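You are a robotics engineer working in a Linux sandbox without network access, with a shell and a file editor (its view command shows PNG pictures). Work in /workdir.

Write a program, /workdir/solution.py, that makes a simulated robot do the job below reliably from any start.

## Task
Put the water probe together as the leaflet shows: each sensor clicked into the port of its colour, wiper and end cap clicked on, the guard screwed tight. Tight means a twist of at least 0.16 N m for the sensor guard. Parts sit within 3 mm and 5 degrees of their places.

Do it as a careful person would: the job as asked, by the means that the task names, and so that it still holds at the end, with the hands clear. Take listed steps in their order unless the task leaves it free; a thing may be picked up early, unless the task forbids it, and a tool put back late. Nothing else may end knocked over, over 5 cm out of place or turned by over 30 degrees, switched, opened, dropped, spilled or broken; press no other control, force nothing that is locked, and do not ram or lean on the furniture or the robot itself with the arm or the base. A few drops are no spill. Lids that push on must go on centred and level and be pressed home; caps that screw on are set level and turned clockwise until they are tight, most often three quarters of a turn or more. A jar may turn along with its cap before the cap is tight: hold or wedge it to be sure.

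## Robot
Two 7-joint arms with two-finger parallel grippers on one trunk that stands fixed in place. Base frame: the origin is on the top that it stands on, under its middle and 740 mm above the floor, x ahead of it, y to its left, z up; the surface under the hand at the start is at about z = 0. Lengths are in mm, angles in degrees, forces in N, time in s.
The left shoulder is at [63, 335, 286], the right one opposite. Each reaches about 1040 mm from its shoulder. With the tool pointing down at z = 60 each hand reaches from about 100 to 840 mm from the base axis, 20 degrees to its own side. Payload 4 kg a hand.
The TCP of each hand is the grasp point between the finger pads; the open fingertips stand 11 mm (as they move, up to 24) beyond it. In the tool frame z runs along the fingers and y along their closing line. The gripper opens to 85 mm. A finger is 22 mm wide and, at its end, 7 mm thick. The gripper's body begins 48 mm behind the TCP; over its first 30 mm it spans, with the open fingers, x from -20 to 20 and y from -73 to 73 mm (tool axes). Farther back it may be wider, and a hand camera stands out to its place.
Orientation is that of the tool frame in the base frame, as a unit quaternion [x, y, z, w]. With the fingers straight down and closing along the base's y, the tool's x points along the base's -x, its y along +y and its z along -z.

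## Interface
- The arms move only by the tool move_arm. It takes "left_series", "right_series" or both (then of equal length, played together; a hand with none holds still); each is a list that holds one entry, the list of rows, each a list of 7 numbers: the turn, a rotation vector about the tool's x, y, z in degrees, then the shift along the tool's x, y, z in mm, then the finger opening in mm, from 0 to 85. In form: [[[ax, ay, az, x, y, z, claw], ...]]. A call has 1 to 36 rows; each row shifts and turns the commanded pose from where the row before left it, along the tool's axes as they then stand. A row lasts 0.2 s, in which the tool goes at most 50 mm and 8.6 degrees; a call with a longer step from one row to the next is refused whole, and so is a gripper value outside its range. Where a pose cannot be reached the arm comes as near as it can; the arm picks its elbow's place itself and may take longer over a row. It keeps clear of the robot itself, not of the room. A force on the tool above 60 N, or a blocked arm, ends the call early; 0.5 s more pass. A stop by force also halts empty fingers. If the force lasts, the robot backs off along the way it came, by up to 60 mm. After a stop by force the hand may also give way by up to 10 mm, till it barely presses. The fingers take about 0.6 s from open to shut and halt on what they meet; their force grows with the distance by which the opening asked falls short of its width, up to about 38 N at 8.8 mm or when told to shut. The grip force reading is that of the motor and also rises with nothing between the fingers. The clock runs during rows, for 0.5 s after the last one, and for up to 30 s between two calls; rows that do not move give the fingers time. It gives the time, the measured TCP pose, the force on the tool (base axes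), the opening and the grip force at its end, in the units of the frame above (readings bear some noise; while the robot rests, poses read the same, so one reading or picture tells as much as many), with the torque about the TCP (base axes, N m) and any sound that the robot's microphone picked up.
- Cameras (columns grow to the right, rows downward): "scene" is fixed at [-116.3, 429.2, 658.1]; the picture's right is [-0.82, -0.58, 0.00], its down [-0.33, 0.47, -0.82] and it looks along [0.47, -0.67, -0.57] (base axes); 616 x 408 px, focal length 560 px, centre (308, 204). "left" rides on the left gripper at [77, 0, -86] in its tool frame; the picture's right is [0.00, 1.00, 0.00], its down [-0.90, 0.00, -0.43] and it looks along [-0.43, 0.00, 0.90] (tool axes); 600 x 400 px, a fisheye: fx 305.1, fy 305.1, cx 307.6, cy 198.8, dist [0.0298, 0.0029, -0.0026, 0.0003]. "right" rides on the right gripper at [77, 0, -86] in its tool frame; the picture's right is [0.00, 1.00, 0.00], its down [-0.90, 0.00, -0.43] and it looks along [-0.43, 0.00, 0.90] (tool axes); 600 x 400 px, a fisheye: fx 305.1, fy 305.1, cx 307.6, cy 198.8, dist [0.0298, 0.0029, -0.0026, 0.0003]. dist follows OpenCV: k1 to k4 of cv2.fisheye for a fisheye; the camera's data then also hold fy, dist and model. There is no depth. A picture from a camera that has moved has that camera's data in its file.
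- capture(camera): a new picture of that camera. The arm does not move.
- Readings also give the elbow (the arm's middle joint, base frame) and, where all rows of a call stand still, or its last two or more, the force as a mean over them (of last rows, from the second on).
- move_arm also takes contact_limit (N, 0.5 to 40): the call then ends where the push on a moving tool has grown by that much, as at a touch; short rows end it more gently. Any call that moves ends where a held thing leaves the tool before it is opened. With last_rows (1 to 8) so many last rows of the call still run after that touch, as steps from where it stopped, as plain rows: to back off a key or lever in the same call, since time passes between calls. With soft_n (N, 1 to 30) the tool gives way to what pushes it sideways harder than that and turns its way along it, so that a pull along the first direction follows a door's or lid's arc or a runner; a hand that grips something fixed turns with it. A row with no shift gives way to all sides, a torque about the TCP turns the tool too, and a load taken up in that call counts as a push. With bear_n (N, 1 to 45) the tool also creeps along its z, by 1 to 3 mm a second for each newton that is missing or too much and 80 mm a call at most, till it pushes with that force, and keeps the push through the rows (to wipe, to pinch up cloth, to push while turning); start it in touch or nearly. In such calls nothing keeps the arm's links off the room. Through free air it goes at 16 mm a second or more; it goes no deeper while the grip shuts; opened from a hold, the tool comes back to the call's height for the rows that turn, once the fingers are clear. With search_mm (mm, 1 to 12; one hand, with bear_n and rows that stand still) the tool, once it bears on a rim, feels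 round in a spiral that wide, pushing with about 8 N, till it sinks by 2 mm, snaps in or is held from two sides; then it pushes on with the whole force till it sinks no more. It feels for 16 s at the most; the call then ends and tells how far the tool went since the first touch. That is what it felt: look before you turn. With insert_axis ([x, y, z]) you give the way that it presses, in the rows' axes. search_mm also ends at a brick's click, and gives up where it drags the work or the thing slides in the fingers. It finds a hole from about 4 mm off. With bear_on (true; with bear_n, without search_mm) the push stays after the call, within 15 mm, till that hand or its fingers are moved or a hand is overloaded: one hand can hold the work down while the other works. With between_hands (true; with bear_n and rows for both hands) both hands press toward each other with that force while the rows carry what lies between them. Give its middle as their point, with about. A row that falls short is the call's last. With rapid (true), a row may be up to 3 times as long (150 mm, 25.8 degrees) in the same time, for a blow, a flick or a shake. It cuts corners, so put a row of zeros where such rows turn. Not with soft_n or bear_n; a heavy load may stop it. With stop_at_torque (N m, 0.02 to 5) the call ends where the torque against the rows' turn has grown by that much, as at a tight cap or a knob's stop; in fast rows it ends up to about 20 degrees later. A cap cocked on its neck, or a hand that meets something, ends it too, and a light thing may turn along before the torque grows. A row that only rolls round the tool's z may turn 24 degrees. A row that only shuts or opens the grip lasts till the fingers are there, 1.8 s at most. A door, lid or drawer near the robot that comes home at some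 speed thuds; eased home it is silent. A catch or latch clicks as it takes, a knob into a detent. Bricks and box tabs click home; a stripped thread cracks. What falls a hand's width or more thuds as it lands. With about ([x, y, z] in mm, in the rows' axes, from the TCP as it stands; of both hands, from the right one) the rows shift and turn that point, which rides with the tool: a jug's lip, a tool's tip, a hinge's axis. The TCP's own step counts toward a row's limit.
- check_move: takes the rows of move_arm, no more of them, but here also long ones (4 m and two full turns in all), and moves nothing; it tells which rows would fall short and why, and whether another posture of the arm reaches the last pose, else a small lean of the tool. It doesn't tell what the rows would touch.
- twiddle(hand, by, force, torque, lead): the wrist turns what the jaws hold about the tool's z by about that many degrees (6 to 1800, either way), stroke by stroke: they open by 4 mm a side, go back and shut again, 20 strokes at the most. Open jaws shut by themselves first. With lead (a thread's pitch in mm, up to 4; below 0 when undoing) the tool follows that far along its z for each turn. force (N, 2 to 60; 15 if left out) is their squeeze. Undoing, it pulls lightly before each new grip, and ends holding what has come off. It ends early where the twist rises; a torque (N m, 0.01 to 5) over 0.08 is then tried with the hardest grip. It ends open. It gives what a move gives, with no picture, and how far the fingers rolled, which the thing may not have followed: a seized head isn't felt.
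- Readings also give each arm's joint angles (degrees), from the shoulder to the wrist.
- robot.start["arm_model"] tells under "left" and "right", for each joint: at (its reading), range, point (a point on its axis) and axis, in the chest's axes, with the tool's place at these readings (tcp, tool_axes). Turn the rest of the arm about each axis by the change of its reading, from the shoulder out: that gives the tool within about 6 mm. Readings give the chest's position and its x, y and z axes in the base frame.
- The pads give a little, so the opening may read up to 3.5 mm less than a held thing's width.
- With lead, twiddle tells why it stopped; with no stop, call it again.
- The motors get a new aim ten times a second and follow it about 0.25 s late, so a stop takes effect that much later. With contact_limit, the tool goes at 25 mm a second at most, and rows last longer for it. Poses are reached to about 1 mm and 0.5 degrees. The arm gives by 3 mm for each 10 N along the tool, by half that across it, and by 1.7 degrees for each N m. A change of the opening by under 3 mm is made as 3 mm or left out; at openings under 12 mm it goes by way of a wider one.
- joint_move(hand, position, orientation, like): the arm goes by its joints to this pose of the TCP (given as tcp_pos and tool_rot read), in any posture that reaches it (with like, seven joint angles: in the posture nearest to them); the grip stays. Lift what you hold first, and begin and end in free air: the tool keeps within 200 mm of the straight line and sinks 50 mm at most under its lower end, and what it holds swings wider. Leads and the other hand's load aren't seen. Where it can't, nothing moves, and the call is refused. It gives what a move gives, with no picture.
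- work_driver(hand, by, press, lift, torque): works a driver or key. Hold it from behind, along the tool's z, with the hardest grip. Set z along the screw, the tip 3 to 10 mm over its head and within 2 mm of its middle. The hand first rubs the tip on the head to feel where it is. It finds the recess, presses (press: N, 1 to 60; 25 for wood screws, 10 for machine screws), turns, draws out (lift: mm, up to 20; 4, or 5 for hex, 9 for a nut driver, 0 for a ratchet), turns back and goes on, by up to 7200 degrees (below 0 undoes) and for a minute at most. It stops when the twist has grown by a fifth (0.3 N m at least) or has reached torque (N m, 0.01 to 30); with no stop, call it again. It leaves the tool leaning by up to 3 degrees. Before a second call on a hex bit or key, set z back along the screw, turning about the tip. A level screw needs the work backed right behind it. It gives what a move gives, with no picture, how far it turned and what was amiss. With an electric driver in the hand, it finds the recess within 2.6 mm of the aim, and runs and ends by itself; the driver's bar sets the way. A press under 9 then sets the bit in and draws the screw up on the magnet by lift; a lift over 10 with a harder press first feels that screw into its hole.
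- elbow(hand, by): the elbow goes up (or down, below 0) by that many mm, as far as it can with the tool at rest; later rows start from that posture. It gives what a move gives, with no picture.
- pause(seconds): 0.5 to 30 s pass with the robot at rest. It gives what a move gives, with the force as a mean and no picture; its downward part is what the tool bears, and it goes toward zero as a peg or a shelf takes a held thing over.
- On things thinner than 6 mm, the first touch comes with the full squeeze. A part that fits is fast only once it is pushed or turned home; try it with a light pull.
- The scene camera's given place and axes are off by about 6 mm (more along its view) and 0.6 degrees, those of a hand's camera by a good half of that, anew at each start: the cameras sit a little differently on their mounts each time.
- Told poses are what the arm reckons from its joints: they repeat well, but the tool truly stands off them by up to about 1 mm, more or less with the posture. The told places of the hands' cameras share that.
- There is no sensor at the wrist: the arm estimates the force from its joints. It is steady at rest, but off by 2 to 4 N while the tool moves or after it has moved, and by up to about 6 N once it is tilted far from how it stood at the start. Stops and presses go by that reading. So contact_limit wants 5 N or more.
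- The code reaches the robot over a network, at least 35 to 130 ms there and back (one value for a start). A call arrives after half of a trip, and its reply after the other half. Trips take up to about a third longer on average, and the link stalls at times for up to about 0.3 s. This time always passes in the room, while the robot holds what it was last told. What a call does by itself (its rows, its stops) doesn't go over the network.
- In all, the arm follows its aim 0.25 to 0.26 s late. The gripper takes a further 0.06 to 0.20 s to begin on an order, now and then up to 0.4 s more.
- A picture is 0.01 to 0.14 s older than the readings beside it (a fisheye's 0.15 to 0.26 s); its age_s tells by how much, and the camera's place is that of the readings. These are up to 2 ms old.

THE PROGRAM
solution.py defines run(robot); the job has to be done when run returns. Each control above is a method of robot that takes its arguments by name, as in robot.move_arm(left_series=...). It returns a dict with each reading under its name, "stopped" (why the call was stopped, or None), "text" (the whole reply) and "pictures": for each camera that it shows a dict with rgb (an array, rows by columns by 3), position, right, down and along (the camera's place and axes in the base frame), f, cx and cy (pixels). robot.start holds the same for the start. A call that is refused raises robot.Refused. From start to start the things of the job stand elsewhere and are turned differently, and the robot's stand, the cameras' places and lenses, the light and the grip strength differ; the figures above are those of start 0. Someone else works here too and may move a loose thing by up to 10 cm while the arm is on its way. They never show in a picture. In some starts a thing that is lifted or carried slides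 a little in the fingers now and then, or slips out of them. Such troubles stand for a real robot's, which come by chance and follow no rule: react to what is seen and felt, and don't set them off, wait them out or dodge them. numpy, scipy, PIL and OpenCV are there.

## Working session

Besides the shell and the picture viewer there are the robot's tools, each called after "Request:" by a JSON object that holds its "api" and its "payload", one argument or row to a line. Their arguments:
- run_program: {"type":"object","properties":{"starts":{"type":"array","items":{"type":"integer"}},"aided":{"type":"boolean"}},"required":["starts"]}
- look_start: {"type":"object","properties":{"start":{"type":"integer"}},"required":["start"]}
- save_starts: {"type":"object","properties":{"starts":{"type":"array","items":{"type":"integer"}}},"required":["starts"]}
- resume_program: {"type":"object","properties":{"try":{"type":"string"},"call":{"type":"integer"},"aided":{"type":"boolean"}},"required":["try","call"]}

Start 0 reads:
time_s: 0.0
left_tcp_pos: [457.8, 41.8, 385.7]
left_tool_rot: [0.001, 1.0, 0.0, 0.0]
left_force: [0.0, 0.0, 0.0]
left_wrist_torque: [0.0, 0.0, 0.0]
left_gripper_width: 85.1
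left_grip_force: 0.0
left_joint angles: [30.9, 25.5, -8.7, 59.5, 3.8, 95.3, 141.5]
left_elbow: [217.2, 242.2, 666.1]
right_tcp_pos: [431.0, -384.2, 323.0]
right_tool_rot: [0.0, 1.0, -0.001, 0.0]
right_force: [0.0, 0.0, 0.0]
right_wrist_torque: [0.0, 0.0, 0.0]
right_gripper_width: 85.1
right_grip_force: 0.0
right_joint angles: [45.5, 16.0, 70.4, 94.8, -15.2, 80.0, -153.1]
right_elbow: [152.0, -249.9, 688.9]
chest position: [0.1, -0.1, 285.8]
chest axes: [[1.0, -0.0004, 0.0], [0.0004, 1.0, 0.0], [0.0, 0.0, 1.0]]
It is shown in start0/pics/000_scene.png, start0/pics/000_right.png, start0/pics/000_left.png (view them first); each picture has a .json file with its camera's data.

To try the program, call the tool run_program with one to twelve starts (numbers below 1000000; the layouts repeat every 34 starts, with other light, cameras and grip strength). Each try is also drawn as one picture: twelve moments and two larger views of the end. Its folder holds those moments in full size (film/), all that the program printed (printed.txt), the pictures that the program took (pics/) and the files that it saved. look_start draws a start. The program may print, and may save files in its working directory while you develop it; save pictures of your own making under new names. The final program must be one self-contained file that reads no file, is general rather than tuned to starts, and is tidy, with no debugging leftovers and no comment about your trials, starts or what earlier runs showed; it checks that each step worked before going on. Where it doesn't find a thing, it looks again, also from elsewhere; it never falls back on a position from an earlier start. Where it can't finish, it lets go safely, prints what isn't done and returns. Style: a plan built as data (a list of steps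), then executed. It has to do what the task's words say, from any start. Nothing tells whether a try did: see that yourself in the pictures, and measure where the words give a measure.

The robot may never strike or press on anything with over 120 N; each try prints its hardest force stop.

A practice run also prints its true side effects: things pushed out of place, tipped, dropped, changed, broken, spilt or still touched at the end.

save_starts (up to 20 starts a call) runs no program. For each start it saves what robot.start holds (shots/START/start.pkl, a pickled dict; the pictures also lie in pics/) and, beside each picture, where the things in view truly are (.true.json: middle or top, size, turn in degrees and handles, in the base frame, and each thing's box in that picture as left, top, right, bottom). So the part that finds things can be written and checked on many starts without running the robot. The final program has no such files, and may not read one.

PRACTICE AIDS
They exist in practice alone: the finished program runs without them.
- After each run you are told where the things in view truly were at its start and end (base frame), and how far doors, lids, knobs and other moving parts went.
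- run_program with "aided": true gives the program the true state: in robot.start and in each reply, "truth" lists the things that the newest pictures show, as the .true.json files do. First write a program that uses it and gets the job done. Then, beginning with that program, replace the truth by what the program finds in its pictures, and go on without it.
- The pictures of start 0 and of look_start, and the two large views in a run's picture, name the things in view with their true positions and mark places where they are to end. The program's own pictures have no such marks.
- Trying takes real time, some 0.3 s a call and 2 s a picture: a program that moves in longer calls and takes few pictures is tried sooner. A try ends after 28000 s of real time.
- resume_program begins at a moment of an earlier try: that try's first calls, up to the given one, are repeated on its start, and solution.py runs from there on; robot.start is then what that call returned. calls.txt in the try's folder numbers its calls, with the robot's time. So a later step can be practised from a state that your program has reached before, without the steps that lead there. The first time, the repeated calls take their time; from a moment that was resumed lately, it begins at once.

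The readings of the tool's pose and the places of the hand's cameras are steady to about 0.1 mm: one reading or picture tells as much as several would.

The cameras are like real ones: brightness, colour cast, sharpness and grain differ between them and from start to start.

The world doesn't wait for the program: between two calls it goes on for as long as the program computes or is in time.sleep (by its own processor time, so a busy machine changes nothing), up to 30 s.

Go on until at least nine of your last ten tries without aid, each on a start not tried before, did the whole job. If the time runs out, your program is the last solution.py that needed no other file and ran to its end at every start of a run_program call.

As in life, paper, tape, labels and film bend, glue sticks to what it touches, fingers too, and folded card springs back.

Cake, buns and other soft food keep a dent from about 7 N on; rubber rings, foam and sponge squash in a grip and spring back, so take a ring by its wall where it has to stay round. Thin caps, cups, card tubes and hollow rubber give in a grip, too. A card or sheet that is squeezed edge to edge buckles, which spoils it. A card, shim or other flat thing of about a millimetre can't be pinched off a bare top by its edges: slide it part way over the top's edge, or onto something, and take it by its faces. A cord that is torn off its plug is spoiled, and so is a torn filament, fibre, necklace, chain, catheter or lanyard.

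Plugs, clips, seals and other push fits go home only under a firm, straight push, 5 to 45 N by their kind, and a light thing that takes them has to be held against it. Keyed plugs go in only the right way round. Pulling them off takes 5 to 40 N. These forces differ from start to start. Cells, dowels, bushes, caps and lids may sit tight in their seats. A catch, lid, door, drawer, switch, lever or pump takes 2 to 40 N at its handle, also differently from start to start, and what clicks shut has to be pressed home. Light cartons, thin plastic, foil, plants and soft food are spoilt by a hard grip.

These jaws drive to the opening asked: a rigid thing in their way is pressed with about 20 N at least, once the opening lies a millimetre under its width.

```bash
cd /workdir; ls -laR . | head -50; cat start0/pics/*.json; nproc; free -g; python3 -c "import cv2, numpy, scipy; print(cv2.__version__, numpy.__version__, scipy.__version__)"
```

```text
.:
total 16
drwxr-xr-x  4 agent agent 4096 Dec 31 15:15 .
drwxr-xr-x 22 root  root  4096 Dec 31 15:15 ..
drwxr-xr-x  2 agent agent 4096 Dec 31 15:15 pics
drwxr-xr-x  3 agent agent 4096 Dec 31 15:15 start0

./pics:
total 8
drwxr-xr-x 2 agent agent 4096 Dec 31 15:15 .
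drwxr-xr-x 4 agent agent 4096 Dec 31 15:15 ..

./start0:
total 12
drwxr-xr-x 3 agent agent 4096 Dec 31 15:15 .
drwxr-xr-x 4 agent agent 4096 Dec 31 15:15 ..
drwxr-xr-x 2 agent agent 4096 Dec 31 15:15 pics

./start0/pics:
total 1080
drwxr-xr-x 2 agent agent   4096 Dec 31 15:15 .
drwxr-xr-x 3 agent agent   4096 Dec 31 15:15 ..
-rw-r--r-- 1 agent agent    261 Jan  1  1970 000_left.json
-rw-r--r-- 1 agent agent 311441 Jan  1  1970 000_left.png
-rw-r--r-- 1 agent agent    269 Jan  1  1970 000_right.json
-rw-r--r-- 1 agent agent 332289 Jan  1  1970 000_right.png
-rw-r--r-- 1 agent agent    196 Jan  1  1970 000_scene.json
-rw-r--r-- 1 agent agent 430915 Jan  1  1970 000_scene.png
{"position": [380.2, 42.1, 471.7], "right": [0.0001, 1.0, 0.001], "down": [0.9029, -0.0005, 0.43], "along": [0.43, 0.001, -0.9029], "f": 305.1, "cx": 307.6, "cy": 198.8, "fy": 305.1, "dist": [0.0298, 0.0029, -0.0026, 0.0003], "model": "fisheye", "age_s": 0.235}{"position": [353.8, -384.0, 409.3], "right": [-0.0007, 1.0, 0.0002], "down": [0.9026, 0.0005, 0.4304], "along": [0.4304, 0.0004, -0.9026], "f": 305.1, "cx": 307.6, "cy": 198.8, "fy": 305.1, "dist": [0.0298, 0.0029, -0.0026, 0.0003], "model": "fisheye", "age_s": 0.206}{"position": [-116.3, 429.2, 658.1], "right": [-0.8175, -0.576, 0.0], "down": [-0.3279, 0.4653, -0.8222], "along": [0.4736, -0.6721, -0.5692], "f": 560.5, "cx": 308.0, "cy": 204.0, "age_s": 0.117}2
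               total        used        free      shared  buff/cache   available
Mem:               3           0           3           0           0           3
Swap:              0           0           0
4.12.0 2.3.5 1.16.1
```

View /workdir/start0/pics/000_scene.png

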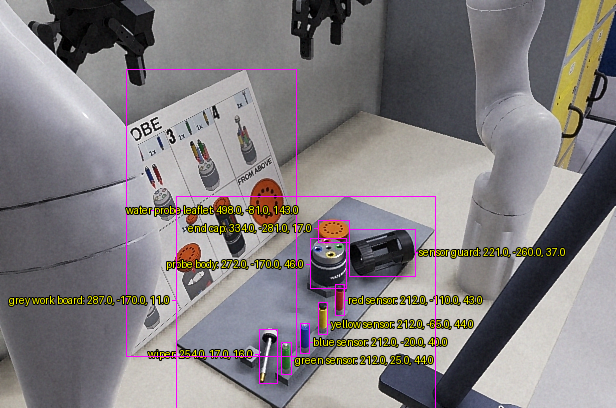

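View /workdir/start0/pics/000_right.png

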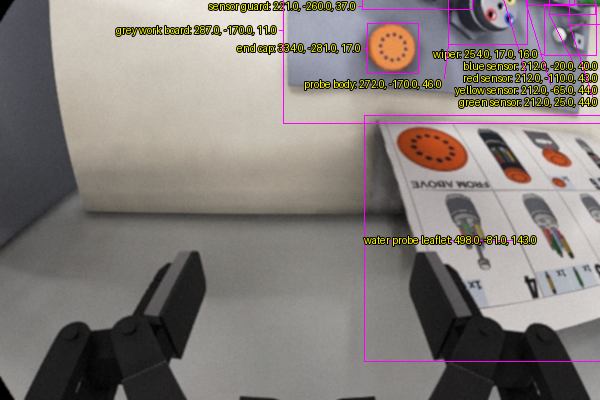

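View /workdir/start0/pics/000_left.png

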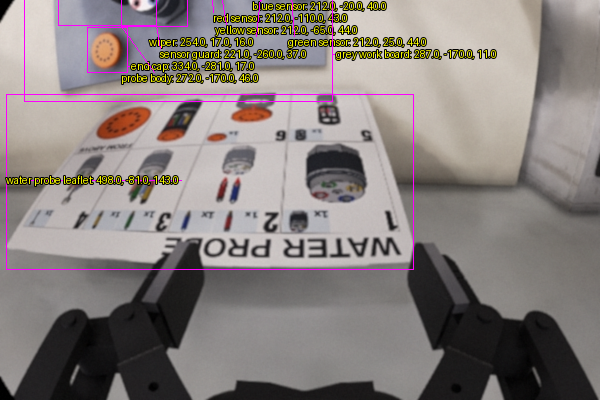

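Request:
{"api": "save_starts", "payload": {
  "starts": [0,1,2,3,4,5,6,7,8,9,10,11,12,13,14,15,16,17,18,19]
}}

```text
shots/0: start.pkl, pics/000_scene.true.json, pics/000_right.true.json, pics/000_left.true.json
shots/1: start.pkl, pics/000_scene.true.json, pics/000_right.true.json, pics/000_left.true.json
shots/2: start.pkl, pics/000_scene.true.json, pics/000_right.true.json, pics/000_left.true.json
shots/3: start.pkl, pics/000_scene.true.json, pics/000_right.true.json, pics/000_left.true.json
shots/4: start.pkl, pics/000_scene.true.json, pics/000_right.true.json, pics/000_left.true.json
shots/5: start.pkl, pics/000_scene.true.json, pics/000_right.true.json, pics/000_left.true.json
shots/6: start.pkl, pics/000_scene.true.json, pics/000_right.true.json, pics/000_left.true.json
shots/7: start.pkl, pics/000_scene.true.json, pics/000_right.true.json, pics/000_left.true.json
shots/8: start.pkl, pics/000_scene.true.json, pics/000_right.true.json, pics/000_left.true.json
shots/9: start.pkl, pics/000_scene.true.json, pics/000_right.true.json, pics/000_left.true.json
shots/10: start.pkl, pics/000_scene.true.json, pics/000_right.true.json, pics/000_left.true.json
shots/11: start.pkl, pics/000_scene.true.json, pics/000_right.true.json, pics/000_left.true.json
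shots/12: start.pkl, pics/000_scene.true.json, pics/000_right.true.json, pics/000_left.true.json
shots/13: start.pkl, pics/000_scene.true.json, pics/000_right.true.json, pics/000_left.true.json
shots/14: start.pkl, pics/000_scene.true.json, pics/000_right.true.json, pics/000_left.true.json
shots/15: start.pkl, pics/000_scene.true.json, pics/000_right.true.json, pics/000_left.true.json
shots/16: start.pkl, pics/000_scene.true.json, pics/000_right.true.json, pics/000_left.true.json
shots/17: start.pkl, pics/000_scene.true.json, pics/000_right.true.json, pics/000_left.true.json
shots/18: start.pkl, pics/000_scene.true.json, pics/000_right.true.json, pics/000_left.true.json
shots/19: start.pkl, pics/000_scene.true.json, pics/000_right.true.json, pics/000_left.true.json
```

Request:
{"api": "look_start", "payload": {
  "start": 1
}}

```text
time_s: 0.0
left_tcp_pos: [444.2, 571.2, 329.1]
left_tool_rot: [0.001, 1.0, 0.0, 0.0]
left_force: [0.0, 0.0, 0.0]
left_wrist_torque: [0.0, 0.0, 0.0]
left_gripper_width: 85.0
left_grip_force: 0.0
left_joint angles: [-11.3, 20.9, 31.5, 79.0, -10.8, 83.0, -137.5]
left_elbow: [208.9, 366.2, 678.0]
right_tcp_pos: [374.7, 34.5, 325.2]
right_tool_rot: [0.001, 1.0, 0.0, 0.0]
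right_force: [0.0, 0.0, 0.0]
right_wrist_torque: [0.0, 0.0, 0.0]
right_gripper_width: 85.0
right_grip_force: 0.0
right_joint angles: [50.1, 23.7, 1.6, 72.9, -0.7, 83.5, 131.5]
right_elbow: [172.9, -204.0, 670.9]
chest position: [-0.0, -0.0, 285.6]
chest axes: [[1.0, -0.0004, 0.0], [0.0004, 1.0, 0.0], [0.0, 0.0, 1.0]]
pictures: runs/002_start1/pics/000_scene.png, runs/002_start1/pics/000_right.png, runs/002_start1/pics/000_left.png
```

Request:
{"api": "save_starts", "payload": {
  "starts": [20,21,22,23,24,25,26,27,28,29,30,31,32,33]
}}

```text
shots/20: start.pkl, pics/000_scene.true.json, pics/000_right.true.json, pics/000_left.true.json
shots/21: start.pkl, pics/000_scene.true.json, pics/000_right.true.json, pics/000_left.true.json
shots/22: start.pkl, pics/000_scene.true.json, pics/000_right.true.json, pics/000_left.true.json
shots/23: start.pkl, pics/000_scene.true.json, pics/000_right.true.json, pics/000_left.true.json
shots/24: start.pkl, pics/000_scene.true.json, pics/000_right.true.json, pics/000_left.true.json
shots/25: start.pkl, pics/000_scene.true.json, pics/000_right.true.json, pics/000_left.true.json
shots/26: start.pkl, pics/000_scene.true.json, pics/000_right.true.json, pics/000_left.true.json
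shots/27: start.pkl, pics/000_scene.true.json, pics/000_right.true.json, pics/000_left.true.json
shots/28: start.pkl, pics/000_scene.true.json, pics/000_right.true.json, pics/000_left.true.json
shots/29: start.pkl, pics/000_scene.true.json, pics/000_right.true.json, pics/000_left.true.json
shots/30: start.pkl, pics/000_scene.true.json, pics/000_right.true.json, pics/000_left.true.json
shots/31: start.pkl, pics/000_scene.true.json, pics/000_right.true.json, pics/000_left.true.json
shots/32: start.pkl, pics/000_scene.true.json, pics/000_right.true.json, pics/000_left.true.json
shots/33: start.pkl, pics/000_scene.true.json, pics/000_right.true.json, pics/000_left.true.json
```

```bash
cd /workdir; cat shots/0/pics/000_scene.true.json; echo; python3 -c "
import pickle
d=pickle.load(open('shots/0/start.pkl','rb'))
for k,v in d.items():
    if k=='pictures':
        for c,p in v.items(): print(c,{kk:(vv if kk!='rgb' else vv.shape) for kk,vv in p.items()})
    else: print(k,repr(v))
"
```

```text
{"time_s": 0.0, "things": [{"name": "blue sensor", "centre": [212.0, -20.0, 40.0], "size": [12.0, 12.0, 60.0], "yaw": -90.0, "tilt": 0, "foot_top_z": [10.0, 70.0], "box": [300, 324, 309, 353]}, {"name": "red sensor", "centre": [212.0, -110.0, 43.0], "size": [12.0, 12.0, 66.0], "yaw": -90.0, "tilt": 0, "foot_top_z": [10.0, 76.0], "box": [335, 284, 344, 315]}, {"name": "yellow sensor", "centre": [212.0, -65.0, 44.0], "size": [12.0, 12.0, 67.0], "yaw": -90.0, "tilt": 0, "foot_top_z": [10.0, 77.0], "box": [318, 302, 327, 334]}, {"name": "green sensor", "centre": [212.0, 25.0, 44.0], "size": [12.0, 12.0, 68.0], "yaw": -90.0, "tilt": 0, "foot_top_z": [10.0, 78.0], "box": [281, 342, 291, 374]}, {"name": "wiper", "centre": [254.0, 17.0, 16.0], "size": [22.0, 22.0, 84.0], "yaw": -178.0, "tilt":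 84, "foot_top_z": [-1.0, 33.0], "box": [259, 329, 277, 383]}, {"name": "sensor guard", "centre": [221.0, -260.0, 37.0], "size": [58.0, 58.0, 96.0], "yaw": 149.0, "tilt": 90, "foot_top_z": [5.0, 69.0], "box": [349, 229, 415, 276]}, {"name": "end cap", "centre": [334.0, -281.0, 17.0], "size": [58.0, 58.0, 18.0], "yaw": 177.0, "tilt": 0, "foot_top_z": [8.0, 26.0], "box": [318, 220, 349, 242]}, {"name": "water probe leaflet", "centre": [498.0, -81.0, 143.0], "size": [420.0, 145.0, 287.0], "yaw": -89.0, "tilt": 0, "foot_top_z": [0.0, 287.0], "box": [126, 69, 296, 356]}, {"name": "probe body", "centre": [272.0, -170.0, 46.0], "size": [58.0, 58.0, 75.0], "yaw": -90.0, "tilt": 0, "foot_top_z": [8.0, 83.0], "box": [310, 238, 346, 288]}, {"name": "grey work board", "centre": [287.0, -170.0, 11.0], "size": [480.0, 200.0, 22.0], "yaw": -90.0, "tilt": 0, "foot_top_z": [0.0, 22.0], "box": [176, 196, 435, 408]}]}
stopped None
text 'time_s: 0.0\nleft_tcp_pos: [457.8, 41.8, 385.7]\nleft_tool_rot: [0.001, 1.0, 0.0, 0.0]\nleft_force: [0.0, 0.0, 0.0]\nleft_wrist_torque: [0.0, 0.0, 0.0]\nleft_gripper_width: 85.1\nleft_grip_force: 0.0\nleft_joint angles: [30.9, 25.5, -8.7, 59.5, 3.8, 95.3, 141.5]\nleft_elbow: [217.2, 242.2, 666.1]\nright_tcp_pos: [431.0, -384.2, 323.0]\nright_tool_rot: [0.0, 1.0, -0.001, 0.0]\nright_force: [0.0, 0.0, 0.0]\nright_wrist_torque: [0.0, 0.0, 0.0]\nright_gripper_width: 85.1\nright_grip_force: 0.0\nright_joint angles: [45.5, 16.0, 70.4, 94.8, -15.2, 80.0, -153.1]\nright_elbow: [152.0, -249.9, 688.9]\nchest position: [0.1, -0.1, 285.8]\nchest axes: [[1.0, -0.0004, 0.0], [0.0004, 1.0, 0.0], [0.0, 0.0, 1.0]]'
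time_s 0.0
left_tcp_pos [457.8, 41.8, 385.7]
left_tool_rot [0.001, 1.0, 0.0, 0.0]
left_force [0.0, 0.0, 0.0]
left_wrist_torque [0.0, 0.0, 0.0]
left_gripper_width 85.1
left_grip_force 0.0
left_joint angles [30.9, 25.5, -8.7, 59.5, 3.8, 95.3, 141.5]
left_elbow [217.2, 242.2, 666.1]
right_tcp_pos [431.0, -384.2, 323.0]
right_tool_rot [0.0, 1.0, -0.001, 0.0]
right_force [0.0, 0.0, 0.0]
right_wrist_torque [0.0, 0.0, 0.0]
right_gripper_width 85.1
right_grip_force 0.0
right_joint angles [45.5, 16.0, 70.4, 94.8, -15.2, 80.0, -153.1]
right_elbow [152.0, -249.9, 688.9]
chest position [0.1, -0.1, 285.8]
chest axes [[1.0, -0.0004, 0.0], [0.0004, 1.0, 0.0], [0.0, 0.0, 1.0]]
scene {'position': array([-116.3,  429.2,  658.1]), 'right': array([-0.8175, -0.576 ,  0.    ]), 'down': array([-0.3279,  0.4653, -0.8222]), 'along': array([ 0.4736, -0.6721, -0.5692]), 'f': 560.5, 'cx': 308.0, 'cy': 204.0, 'age_s': 0.117, 'rgb': (408, 616, 3)}
right {'position': array([ 353.8, -384. ,  409.3]), 'right': array([-7.e-04,  1.e+00,  2.e-04]), 'down': array([9.026e-01, 5.000e-04, 4.304e-01]), 'along': array([ 4.304e-01,  4.000e-04, -9.026e-01]), 'f': 305.1, 'cx': 307.6, 'cy': 198.8, 'fy': 305.1, 'dist': array([ 0.0298,  0.0029, -0.0026,  0.0003]), 'model': 'fisheye', 'age_s': 0.206, 'rgb': (400, 600, 3)}
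left {'position': array([380.2,  42.1, 471.7]), 'right': array([1.e-04, 1.e+00, 1.e-03]), 'down': array([ 9.029e-01, -5.000e-04,  4.300e-01]), 'along': array([ 0.43  ,  0.001 , -0.9029]), 'f': 305.1, 'cx': 307.6, 'cy': 198.8, 'fy': 305.1, 'dist': array([ 0.0298,  0.0029, -0.0026,  0.0003]), 'model': 'fisheye', 'age_s': 0.235, 'rgb': (400, 600, 3)}
arm_model {'left': {'at': [30.95, 25.46, -8.75, 59.51, 3.76, 95.29, 141.52], 'range': [[-175.0, 175.0], [-126.0, 126.0], [-175.0, 175.0], [2.0, 145.0], [-175.0, 175.0], [-117.0, 117.0], [-175.0, 175.0]], 'point': [[60.0, 330.0, -128.3], [62.8, 334.6, 0.0], [143.6, 293.6, 190.0], [217.2, 242.1, 380.3], [375.6, 107.9, 399.9], [458.0, 42.1, 409.6], [457.9, 42.0, 242.2]], 'axis': [[0.0, 0.0, -1.0], [0.5143, 0.8576, 0.0], [0.3687, -0.2211, 0.9029], [0.626, 0.777, -0.0654], [0.7792, -0.62, 0.0919], [0.6227, 0.7825, -0.0001], [-0.0004, 0.0001, -1.0]], 'slides': [False, False, False, False, False, False, False], 'tcp': [457.8, 42.0, 100.1], 'tool_axes': [[-1.0, 0.0005, 0.0004], [0.0005, 1.0, 0.0001], [-0.0004, 0.0001, -1.0]]}, 'right': {'at': [45.5, 16.02, 70.38, 94.82, -15.25, 80.01, -153.13], 'range': [[-175.0, 175.0], [-126.0, 126.0], [-175.0, 175.0], [2.0, 145.0], [-175.0, 175.0], [-117.0, 117.0], [-175.0, 175.0]], 'point': [[60.0, -330.0, -128.3], [63.8, -333.8, 0.0], [109.1, -296.8, 202.2], [152.3, -249.8, 402.8], [337.9, -336.9, 365.1], [431.1, -383.9, 346.7], [431.2, -383.9, 179.3]], 'axis': [[0.0, 0.0, 1.0], [-0.7132, 0.7009, 0.0], [-0.1934, -0.1968, -0.9612], [0.3951, 0.8811, -0.2599], [-0.8786, 0.445, 0.1731], [0.4517, 0.8922, -0.001], [0.0, 0.0011, 1.0]], 'slides': [False, False, False, False, False, False, False], 'tcp': [431.1, -384.1, 37.2], 'tool_axes': [[-1.0, -0.0004, 0.0], [-0.0004, 1.0, -0.0011], [0.0, -0.0011, -1.0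]]}}
```

View /workdir/runs/002_start1/pics/000_scene.png

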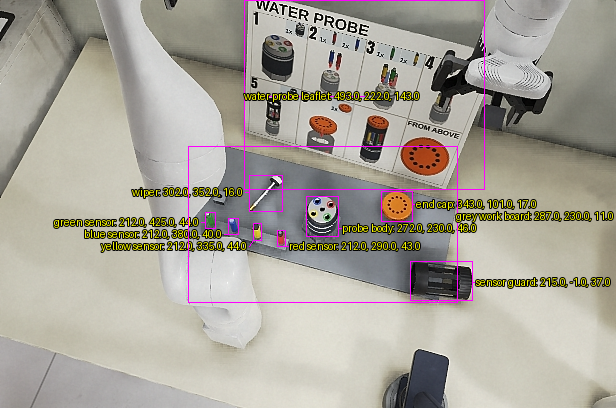

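```bash
cd /workdir; cat > tab.py <<'E'
import json,pickle,numpy as np
for s in range(34):
    d=pickle.load(open(f'shots/{s}/start.pkl','rb'))
    T={}
    for c in ['scene','left','right']:
        for t in json.load(open(f'shots/{s}/pics/000_{c}.true.json'))['things']: T.setdefault(t['name'],t)
    print('==',s,'L',d['left_tcp_pos'],'R',d['right_tcp_pos'],'cam',d['pictures']['scene']['position'], d['pictures']['scene']['f'], d['pictures']['scene']['rgb'].shape)
    print('   '+' | '.join(f"{n.split()[0] if 'sensor guard'!=n else 'guard'} {[int(x) for x in t['centre']]} y{t['yaw']:.0f} t{t['tilt']}" for n,t in sorted(T.items())))
    if s<0: print({n:t['size'] for n,t in T.items()})
sz={}
for s in range(34):
    for c in ['scene','left','right']:
        for t in json.load(open(f'shots/{s}/pics/000_{c}.true.json'))['things']: sz.setdefault(t['name'],set()).add(tuple(t['size'])); 
print(sz)
E
python3 tab.py
```

```text
== 0 L [457.8, 41.8, 385.7] R [431.0, -384.2, 323.0] cam [-116.3  429.2  658.1] 560.5 (408, 616, 3)
   blue [212, -20, 40] y-90 t0 | end [334, -281, 17] y177 t0 | green [212, 25, 44] y-90 t0 | grey [287, -170, 11] y-90 t0 | probe [272, -170, 46] y-90 t0 | red [212, -110, 43] y-90 t0 | guard [221, -260, 37] y149 t90 | water [498, -81, 143] y-89 t0 | wiper [254, 17, 16] y-178 t84 | yellow [212, -65, 44] y-90 t0
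== 1 L [444.2, 571.2, 329.1] R [374.7, 34.5, 325.2] cam [-116.   145.2  993.7] 560.5 (408, 616, 3)
   blue [212, 380, 40] y-90 t0 | end [343, 101, 17] y135 t0 | green [212, 425, 44] y-90 t0 | grey [287, 230, 11] y-90 t0 | probe [272, 230, 46] y-90 t0 | red [212, 290, 43] y-90 t0 | guard [215, -1, 37] y-90 t89 | water [493, 222, 143] y-93 t0 | wiper [302, 352, 16] y93 t84 | yellow [212, 335, 44] y-90 t0
== 2 L [389.2, 576.0, 306.8] R [374.6, 36.2, 314.2] cam [ -59.2 -297.4  756.1] 484.1 (408, 616, 3)
   blue [162, 330, 40] y-90 t0 | end [273, 40, 17] y63 t0 | green [162, 375, 44] y-90 t0 | grey [237, 180, 11] y-90 t0 | probe [222, 180, 46] y-90 t0 | red [162, 240, 43] y-90 t0 | guard [175, 60, 37] y-178 t90 | water [440, 271, 143] y-94 t0 | wiper [235, 317, 16] y109 t84 | yellow [162, 285, 44] y-90 t0
== 3 L [453.0, 78.1, 339.0] R [480.5, -437.6, 298.0] cam [-45.3 406.6 761.8] 469.0 (408, 616, 3)
   blue [212, -20, 40] y-90 t0 | end [376, -205, 17] y-86 t0 | green [212, 25, 44] y-90 t0 | grey [287, -170, 11] y-90 t0 | probe [272, -170, 46] y-90 t0 | red [212, -110, 43] y-90 t0 | guard [230, -321, 37] y151 t90 | water [499, -164, 143] y-91 t0 | wiper [182, 79, 12] y143 t77 | yellow [212, -65, 44] y-90 t0
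== 4 L [427.9, 458.3, 381.7] R [373.5, -43.5, 298.5] cam [ -39.9  287.2 1048.3] 510.3 (408, 616, 3)
   blue [212, 180, 40] y-90 t0 | end [366, -158, 17] y165 t0 | green [212, 225, 44] y-90 t0 | grey [287, 30, 11] y-90 t0 | probe [272, 30, 46] y-90 t0 | red [212, 90, 43] y-90 t0 | guard [171, -188, 35] y180 t83 | water [502, -74, 143] y-91 t0 | wiper [295, 259, 12] y137 t92 | yellow [212, 135, 44] y-90 t0
== 5 L [413.2, 628.9, 298.0] R [369.2, 71.8, 366.3] cam [-18.7 128.2 999.2] 560.5 (408, 616, 3)
   blue [212, 380, 40] y-90 t0 | end [358, 61, 17] y125 t0 | green [212, 425, 44] y-90 t0 | grey [287, 230, 11] y-90 t0 | probe [272, 230, 46] y-90 t0 | red [212, 290, 43] y-90 t0 | guard [212, 88, 37] y121 t90 | water [500, 180, 143] y-92 t0 | wiper [305, 291, 16] y102 t84 | yellow [212, 335, 44] y-90 t0
== 6 L [473.6, 551.4, 312.6] R [375.4, 24.0, 345.5] cam [-250.2  242.3 1336.7] 560.5 (408, 616, 3)
   blue [212, 180, 40] y-90 t0 | end [365, 74, 17] y110 t0 | green [212, 225, 44] y-90 t0 | grey [287, 30, 11] y-90 t0 | probe [272, 30, 46] y-90 t0 | red [212, 90, 43] y-90 t0 | guard [206, -54, 37] y171 t90 | water [498, 54, 143] y-90 t0 | wiper [310, 158, 16] y109 t84 | yellow [212, 135, 44] y-90 t0
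== 7 L [385.0, 494.3, 306.1] R [372.0, 54.2, 256.0] cam [ 46.9 190.5 984.2] 503.1 (408, 616, 3)
   blue [212, 280, 40] y-90 t0 | end [357, 78, 17] y-147 t0 | green [212, 325, 44] y-90 t0 | grey [287, 130, 11] y-90 t0 | probe [272, 130, 46] y-90 t0 | red [212, 190, 43] y-90 t0 | guard [241, 21, 37] y-146 t90 | water [493, 170, 143] y-89 t0 | wiper [321, 219, 16] y-17 t84 | yellow [212, 235, 44] y-90 t0
== 8 L [455.6, 577.2, 322.1] R [373.7, 47.4, 278.4] cam [ -44.5 -292.3  706.5] 548.4 (408, 616, 3)
   blue [212, 380, 40] y-90 t0 | end [363, 101, 17] y5 t0 | green [212, 425, 44] y-90 t0 | grey [287, 230, 11] y-90 t0 | probe [272, 230, 46] y-90 t0 | red [212, 290, 43] y-90 t0 | guard [254, 151, 37] y-120 t90 | water [494, 218, 143] y-90 t0 | wiper [275, 302, 16] y-159 t84 | yellow [212, 335, 44] y-90 t0
== 9 L [400.0, 523.0, 329.1] R [376.2, 9.8, 366.7] cam [ 17.9 -11.3 978.2] 498.9 (408, 616, 3)
   blue [212, 280, 40] y-90 t0 | end [325, 235, 17] y151 t0 | green [212, 325, 44] y-90 t0 | grey [287, 130, 11] y-90 t0 | probe [272, 130, 46] y-90 t0 | red [212, 190, 43] y-90 t0 | guard [263, 36, 37] y-150 t90 | water [488, 114, 143] y-91 t0 | wiper [260, 394, 12] y-20 t92 | yellow [212, 235, 44] y-90 t0
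== 10 L [457.7, 38.7, 385.9] R [443.5, -408.6, 357.2] cam [ 11.4  78.7 960. ] 393.9 (408, 616, 3)
   blue [212, -20, 40] y-90 t0 | end [324, -258, 17] y-81 t0 | green [212, 25, 44] y-90 t0 | probe [272, -170, 46] y-90 t0 | red [212, -110, 43] y-90 t0 | guard [260, -425, 35] y-90 t83 | water [498, -165, 143] y-92 t0 | wiper [307, 75, 12] y-13 t78 | yellow [212, -65, 44] y-90 t0
== 11 L [459.4, -11.1, 372.3] R [369.8, -510.5, 375.1] cam [-122.3   73.7 1283.8] 560.5 (408, 616, 3)
   blue [212, -20, 40] y-90 t0 | end [363, -231, 17] y-32 t0 | green [212, 25, 44] y-90 t0 | grey [287, -170, 11] y-90 t0 | probe [272, -170, 46] y-90 t0 | red [212, -110, 43] y-90 t0 | guard [300, -385, 37] y-130 t90 | water [494, -170, 143] y-90 t0 | wiper [261, -233, 16] y-143 t84 | yellow [212, -65, 44] y-90 t0
== 12 L [453.8, 72.2, 385.9] R [345.6, -302.4, 378.4] cam [-73.  -94.8 966.9] 459.6 (408, 616, 3)
   blue [212, -20, 40] y-90 t0 | end [359, -207, 17] y160 t0 | green [212, 25, 44] y-90 t0 | grey [287, -170, 11] y-90 t0 | probe [272, -170, 46] y-90 t0 | red [212, -110, 43] y-90 t0 | guard [207, -334, 37] y180 t90 | water [499, -188, 143] y-90 t0 | wiper [244, 68, 12] y44 t92 | yellow [212, -65, 44] y-90 t0
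== 13 L [388.9, 586.3, 298.6] R [376.2, 3.8, 313.3] cam [ -20.9  162.3 1017.9] 560.5 (408, 616, 3)
   blue [212, 280, 40] y-90 t0 | end [347, 73, 17] y-79 t0 | green [212, 325, 44] y-90 t0 | grey [287, 130, 11] y-90 t0 | probe [272, 130, 46] y-90 t0 | red [212, 190, 43] y-90 t0 | guard [279, 230, 37] y-97 t90 | water [498, 146, 143] y-90 t0 | wiper [303, 333, 16] y165 t84 | yellow [212, 235, 44] y-90 t0
== 14 L [391.7, 480.3, 321.9] R [375.9, 21.4, 293.2] cam [ -86.9  220.6 1010.4] 548.8 (408, 616, 3)
   blue [212, 180, 40] y-90 t0 | end [360, 103, 17] y150 t0 | green [212, 225, 44] y-90 t0 | grey [287, 30, 11] y-90 t0 | probe [272, 30, 46] y-90 t0 | red [212, 90, 43] y-90 t0 | guard [195, -148, 37] y-180 t89 | water [494, 30, 143] y-90 t0 | wiper [298, 265, 13] y66 t78 | yellow [212, 135, 44] y-90 t0
== 15 L [459.5, -15.4, 386.4] R [344.9, -524.1, 361.7] cam [ 48.6  30.7 971.4] 377.7 (408, 616, 3)
   blue [212, -20, 40] y-90 t0 | end [353, -293, 17] y142 t0 | green [212, 25, 44] y-90 t0 | grey [287, -170, 11] y-90 t0 | probe [272, -170, 46] y-90 t0 | red [212, -110, 43] y-90 t0 | guard [318, -401, 37] y-90 t89 | water [493, -196, 143] y-92 t0 | wiper [187, -225, 12] y177 t78 | yellow [212, -65, 44] y-90 t0
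== 16 L [379.6, 579.6, 381.6] R [373.4, 46.7, 322.3] cam [ -68.3  208.3 1037.9] 560.5 (408, 616, 3)
   blue [212, 280, 40] y-90 t0 | end [348, 224, 17] y110 t0 | green [212, 325, 44] y-90 t0 | grey [287, 130, 11] y-90 t0 | probe [272, 130, 46] y-90 t0 | red [212, 190, 43] y-90 t0 | guard [184, -71, 37] y180 t81 | water [496, 196, 143] y-93 t0 | wiper [297, 75, 16] y-121 t84 | yellow [212, 235, 44] y-90 t0
== 17 L [477.4, 555.8, 277.2] R [375.5, 24.2, 348.7] cam [-103.8  -36.4 1296.3] 560.5 (408, 616, 3)
   blue [212, 380, 40] y-90 t0 | end [323, 61, 17] y46 t0 | green [212, 425, 44] y-90 t0 | grey [287, 230, 11] y-90 t0 | probe [272, 230, 46] y-90 t0 | red [212, 290, 43] y-90 t0 | guard [206, 48, 37] y180 t90 | water [486, 222, 143] y-87 t0 | wiper [295, 390, 16] y127 t84 | yellow [212, 335, 44] y-90 t0
== 18 L [412.5, 497.1, 316.0] R [452.4, 81.7, 313.0] cam [ 14.5 147.  946.2] 560.5 (408, 616, 3)
   blue [212, 380, 40] y-90 t0 | end [368, 93, 17] y172 t0 | green [212, 425, 44] y-90 t0 | grey [287, 230, 11] y-90 t0 | probe [272, 230, 46] y-90 t0 | red [212, 290, 43] y-90 t0 | guard [307, 309, 37] y-162 t90 | water [494, 230, 143] y-90 t0 | wiper [296, 410, 16] y83 t84 | yellow [212, 335, 44] y-90 t0
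== 19 L [441.6, 447.5, 344.8] R [375.5, -20.9, 311.6] cam [ -97.1 -354.2  865.6] 427.0 (408, 616, 3)
   blue [212, 180, 40] y-90 t0 | end [349, 67, 17] y-92 t0 | green [212, 225, 44] y-90 t0 | grey [287, 30, 11] y-90 t0 | probe [272, 30, 46] y-90 t0 | red [212, 90, 43] y-90 t0 | guard [205, -145, 37] y173 t90 | water [488, 14, 143] y-91 t0 | wiper [284, 89, 16] y133 t84 | yellow [212, 135, 44] y-90 t0
== 20 L [425.6, 549.5, 310.8] R [374.5, 32.6, 256.0] cam [-38.4  86.  944.6] 483.7 (408, 616, 3)
   blue [212, 380, 40] y-90 t0 | end [330, 86, 17] y77 t0 | green [212, 425, 44] y-90 t0 | grey [287, 230, 11] y-90 t0 | probe [272, 230, 46] y-90 t0 | red [212, 290, 43] y-90 t0 | guard [308, 332, 37] y151 t90 | water [492, 235, 143] y-93 t0 | wiper [258, 514, 8] y-112 t84 | yellow [212, 335, 44] y-90 t0
== 21 L [436.6, 510.4, 323.9] R [372.0, 52.2, 333.8] cam [-155.5  874.1  596.1] 560.5 (408, 616, 3)
   blue [212, 380, 40] y-90 t0 | end [354, 265, 17] y39 t0 | green [212, 425, 44] y-90 t0 | grey [287, 230, 11] y-90 t0 | probe [272, 230, 46] y-90 t0 | red [212, 290, 43] y-90 t0 | guard [294, 120, 37] y-149 t90 | water [494, 243, 143] y-92 t0 | wiper [273, 466, 12] y74 t92 | yellow [212, 335, 44] y-90 t0
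== 22 L [438.8, 553.9, 307.1] R [376.1, 18.8, 289.6] cam [ -3.5  25.4 952.5] 454.3 (408, 616, 3)
   blue [212, 380, 40] y-90 t0 | end [346, 66, 17] y-36 t0 | green [212, 425, 44] y-90 t0 | grey [287, 230, 11] y-90 t0 | probe [272, 230, 46] y-90 t0 | red [212, 290, 43] y-90 t0 | guard [302, 318, 37] y177 t90 | water [483, 262, 143] y-88 t0 | wiper [302, 435, 16] y6 t84 | yellow [212, 335, 44] y-90 t0
== 23 L [419.8, 624.3, 299.3] R [373.0, 47.3, 256.2] cam [-40.9 196.2 987.4] 560.5 (408, 616, 3)
   blue [212, 380, 40] y-90 t0 | end [349, 69, 17] y-169 t0 | green [212, 425, 44] y-90 t0 | grey [287, 230, 11] y-90 t0 | probe [272, 230, 46] y-90 t0 | red [212, 290, 43] y-90 t0 | guard [260, 115, 37] y142 t90 | water [502, 222, 143] y-89 t0 | wiper [314, 441, 16] y137 t84 | yellow [212, 335, 44] y-90 t0
== 24 L [458.2, 32.9, 386.3] R [464.2, -445.6, 336.9] cam [   3.8 -136.8 1007.4] 443.6 (408, 616, 3)
   blue [212, -20, 40] y-90 t0 | end [349, -287, 17] y83 t0 | green [212, 25, 44] y-90 t0 | probe [272, -170, 46] y-90 t0 | red [212, -110, 43] y-90 t0 | guard [208, -301, 37] y149 t90 | water [491, -157, 143] y-92 t0 | wiper [243, -16, 16] y167 t84 | yellow [212, -65, 44] y-90 t0
== 25 L [414.7, 351.4, 379.5] R [376.3, 12.2, 312.6] cam [ -94.   -93.8 1014. ] 526.6 (408, 616, 3)
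   blue [212, 180, 40] y-90 t0 | end [368, 48, 17] y143 t0 | green [212, 225, 44] y-90 t0 | grey [287, 30, 11] y-90 t0 | probe [272, 30, 46] y-90 t0 | red [212, 90, 43] y-90 t0 | guard [224, -223, 35] y-90 t98 | water [501, 39, 143] y-91 t0 | wiper [299, 152, 16] y98 t84 | yellow [212, 135, 44] y-90 t0
== 26 L [417.9, 466.8, 350.3] R [376.4, 1.8, 370.9] cam [ -6.1  90.6 967.9] 560.5 (408, 616, 3)
   blue [212, 380, 40] y-90 t0 | end [352, 100, 17] y-51 t0 | green [212, 425, 44] y-90 t0 | grey [287, 230, 11] y-90 t0 | probe [272, 230, 46] y-90 t0 | red [212, 290, 43] y-90 t0 | guard [257, 118, 37] y110 t90 | water [494, 185, 143] y-89 t0 | wiper [311, 388, 16] y-52 t84 | yellow [212, 335, 44] y-90 t0
== 27 L [445.9, 311.4, 339.1] R [368.7, -72.5, 348.9] cam [-63.7 168.6 986.8] 518.6 (408, 616, 3)
   blue [212, 180, 40] y-90 t0 | end [353, 40, 17] y89 t0 | green [212, 225, 44] y-90 t0 | grey [287, 30, 11] y-90 t0 | probe [272, 30, 46] y-90 t0 | red [212, 90, 43] y-90 t0 | guard [367, -195, 37] y-1 t90 | water [494, 30, 143] y-90 t0 | wiper [236, -33, 16] y91 t84 | yellow [212, 135, 44] y-90 t0
== 28 L [381.8, 527.0, 365.7] R [375.2, 26.2, 255.8] cam [ 30.5 226.2 983.6] 560.5 (408, 616, 3)
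   blue [212, 380, 40] y-90 t0 | end [343, 115, 17] y-155 t0 | green [212, 425, 44] y-90 t0 | grey [287, 230, 11] y-90 t0 | probe [272, 230, 46] y-90 t0 | red [212, 290, 43] y-90 t0 | guard [210, 84, 37] y-170 t90 | water [492, 230, 143] y-93 t0 | wiper [263, 354, 16] y-91 t84 | yellow [212, 335, 44] y-90 t0
== 29 L [459.1, 27.2, 385.8] R [329.9, -320.0, 375.6] cam [  23.1 -203.7  963.5] 473.7 (408, 616, 3)
   blue [212, -20, 40] y-90 t0 | end [363, -183, 17] y11 t0 | green [212, 25, 44] y-90 t0 | grey [287, -170, 11] y-90 t0 | probe [272, -170, 46] y-90 t0 | red [212, -110, 43] y-90 t0 | guard [223, -303, 37] y-172 t90 | water [490, -182, 143] y-90 t0 | wiper [199, 88, 8] y-136 t84 | yellow [212, -65, 44] y-90 t0
== 30 L [453.5, 75.0, 386.2] R [475.7, -414.7, 285.7] cam [ -9.5  18.1 978.2] 519.8 (408, 616, 3)
   blue [212, -20, 40] y-90 t0 | end [325, -269, 17] y-21 t0 | green [212, 25, 44] y-90 t0 | grey [287, -170, 11] y-90 t0 | probe [272, -170, 46] y-90 t0 | red [212, -110, 43] y-90 t0 | guard [360, -401, 37] y-90 t91 | water [490, -116, 143] y-86 t0 | wiper [359, 71, 12] y108 t78 | yellow [212, -65, 44] y-90 t0
== 31 L [396.0, 373.1, 360.2] R [453.4, -75.2, 277.0] cam [-23.7   6.9 992.3] 496.1 (408, 616, 3)
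   blue [212, 180, 40] y-90 t0 | end [354, -173, 17] y-23 t0 | green [212, 225, 44] y-90 t0 | grey [287, 30, 11] y-90 t0 | probe [272, 30, 46] y-90 t0 | red [212, 90, 43] y-90 t0 | guard [206, -152, 37] y180 t89 | water [489, -35, 143] y-92 t0 | wiper [302, 268, 12] y118 t92 | yellow [212, 135, 44] y-90 t0
== 32 L [456.8, 51.8, 385.6] R [360.1, -284.9, 340.3] cam [-174.9   43.9 1285.8] 560.5 (408, 616, 3)
   blue [212, -20, 40] y-90 t0 | end [344, -281, 17] y23 t0 | green [212, 25, 44] y-90 t0 | grey [287, -170, 11] y-90 t0 | probe [272, -170, 46] y-90 t0 | red [212, -110, 43] y-90 t0 | guard [231, -276, 37] y131 t90 | water [499, -253, 143] y-90 t0 | wiper [233, 68, 12] y89 t92 | yellow [212, -65, 44] y-90 t0
== 33 L [418.9, 466.3, 344.1] R [376.1, 6.2, 364.5] cam [ -7.1 124.7 995.5] 560.5 (408, 616, 3)
   blue [212, 280, 40] y-90 t0 | end [360, 73, 17] y-148 t0 | green [212, 325, 44] y-90 t0 | grey [287, 130, 11] y-90 t0 | probe [272, 130, 46] y-90 t0 | red [212, 190, 43] y-90 t0 | guard [181, 48, 36] y-180 t99 | water [491, 106, 143] y-91 t0 | wiper [295, 290, 16] y69 t84 | yellow [212, 235, 44] y-90 t0
{'blue sensor': {(12.0, 12.0, 60.0)}, 'red sensor': {(12.0, 12.0, 66.0)}, 'yellow sensor': {(12.0, 12.0, 67.0)}, 'green sensor': {(12.0, 12.0, 68.0)}, 'wiper': {(22.0, 22.0, 84.0)}, 'sensor guard': {(58.0, 58.0, 96.0)}, 'end cap': {(58.0, 58.0, 18.0)}, 'water probe leaflet': {(420.0, 145.0, 287.0)}, 'probe body': {(58.0, 58.0, 75.0)}, 'grey work board': {(480.0, 200.0, 22.0)}}
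```

```bash
cd /workdir; python3 -c "
from PIL import Image
import pickle
for k in range(3):
    W=Image.new('RGB',(616*3,408*4))
    for i in range(12):
        s=k*12+i
        if s>33: break
        d=pickle.load(open(f'shots/{s}/start.pkl','rb'))
        W.paste(Image.fromarray(d['pictures']['scene']['rgb']),((i%3)*616,(i//3)*408))
    W.save(f'pics/sheet{k}.png')
"
```

```text
(no output)
```

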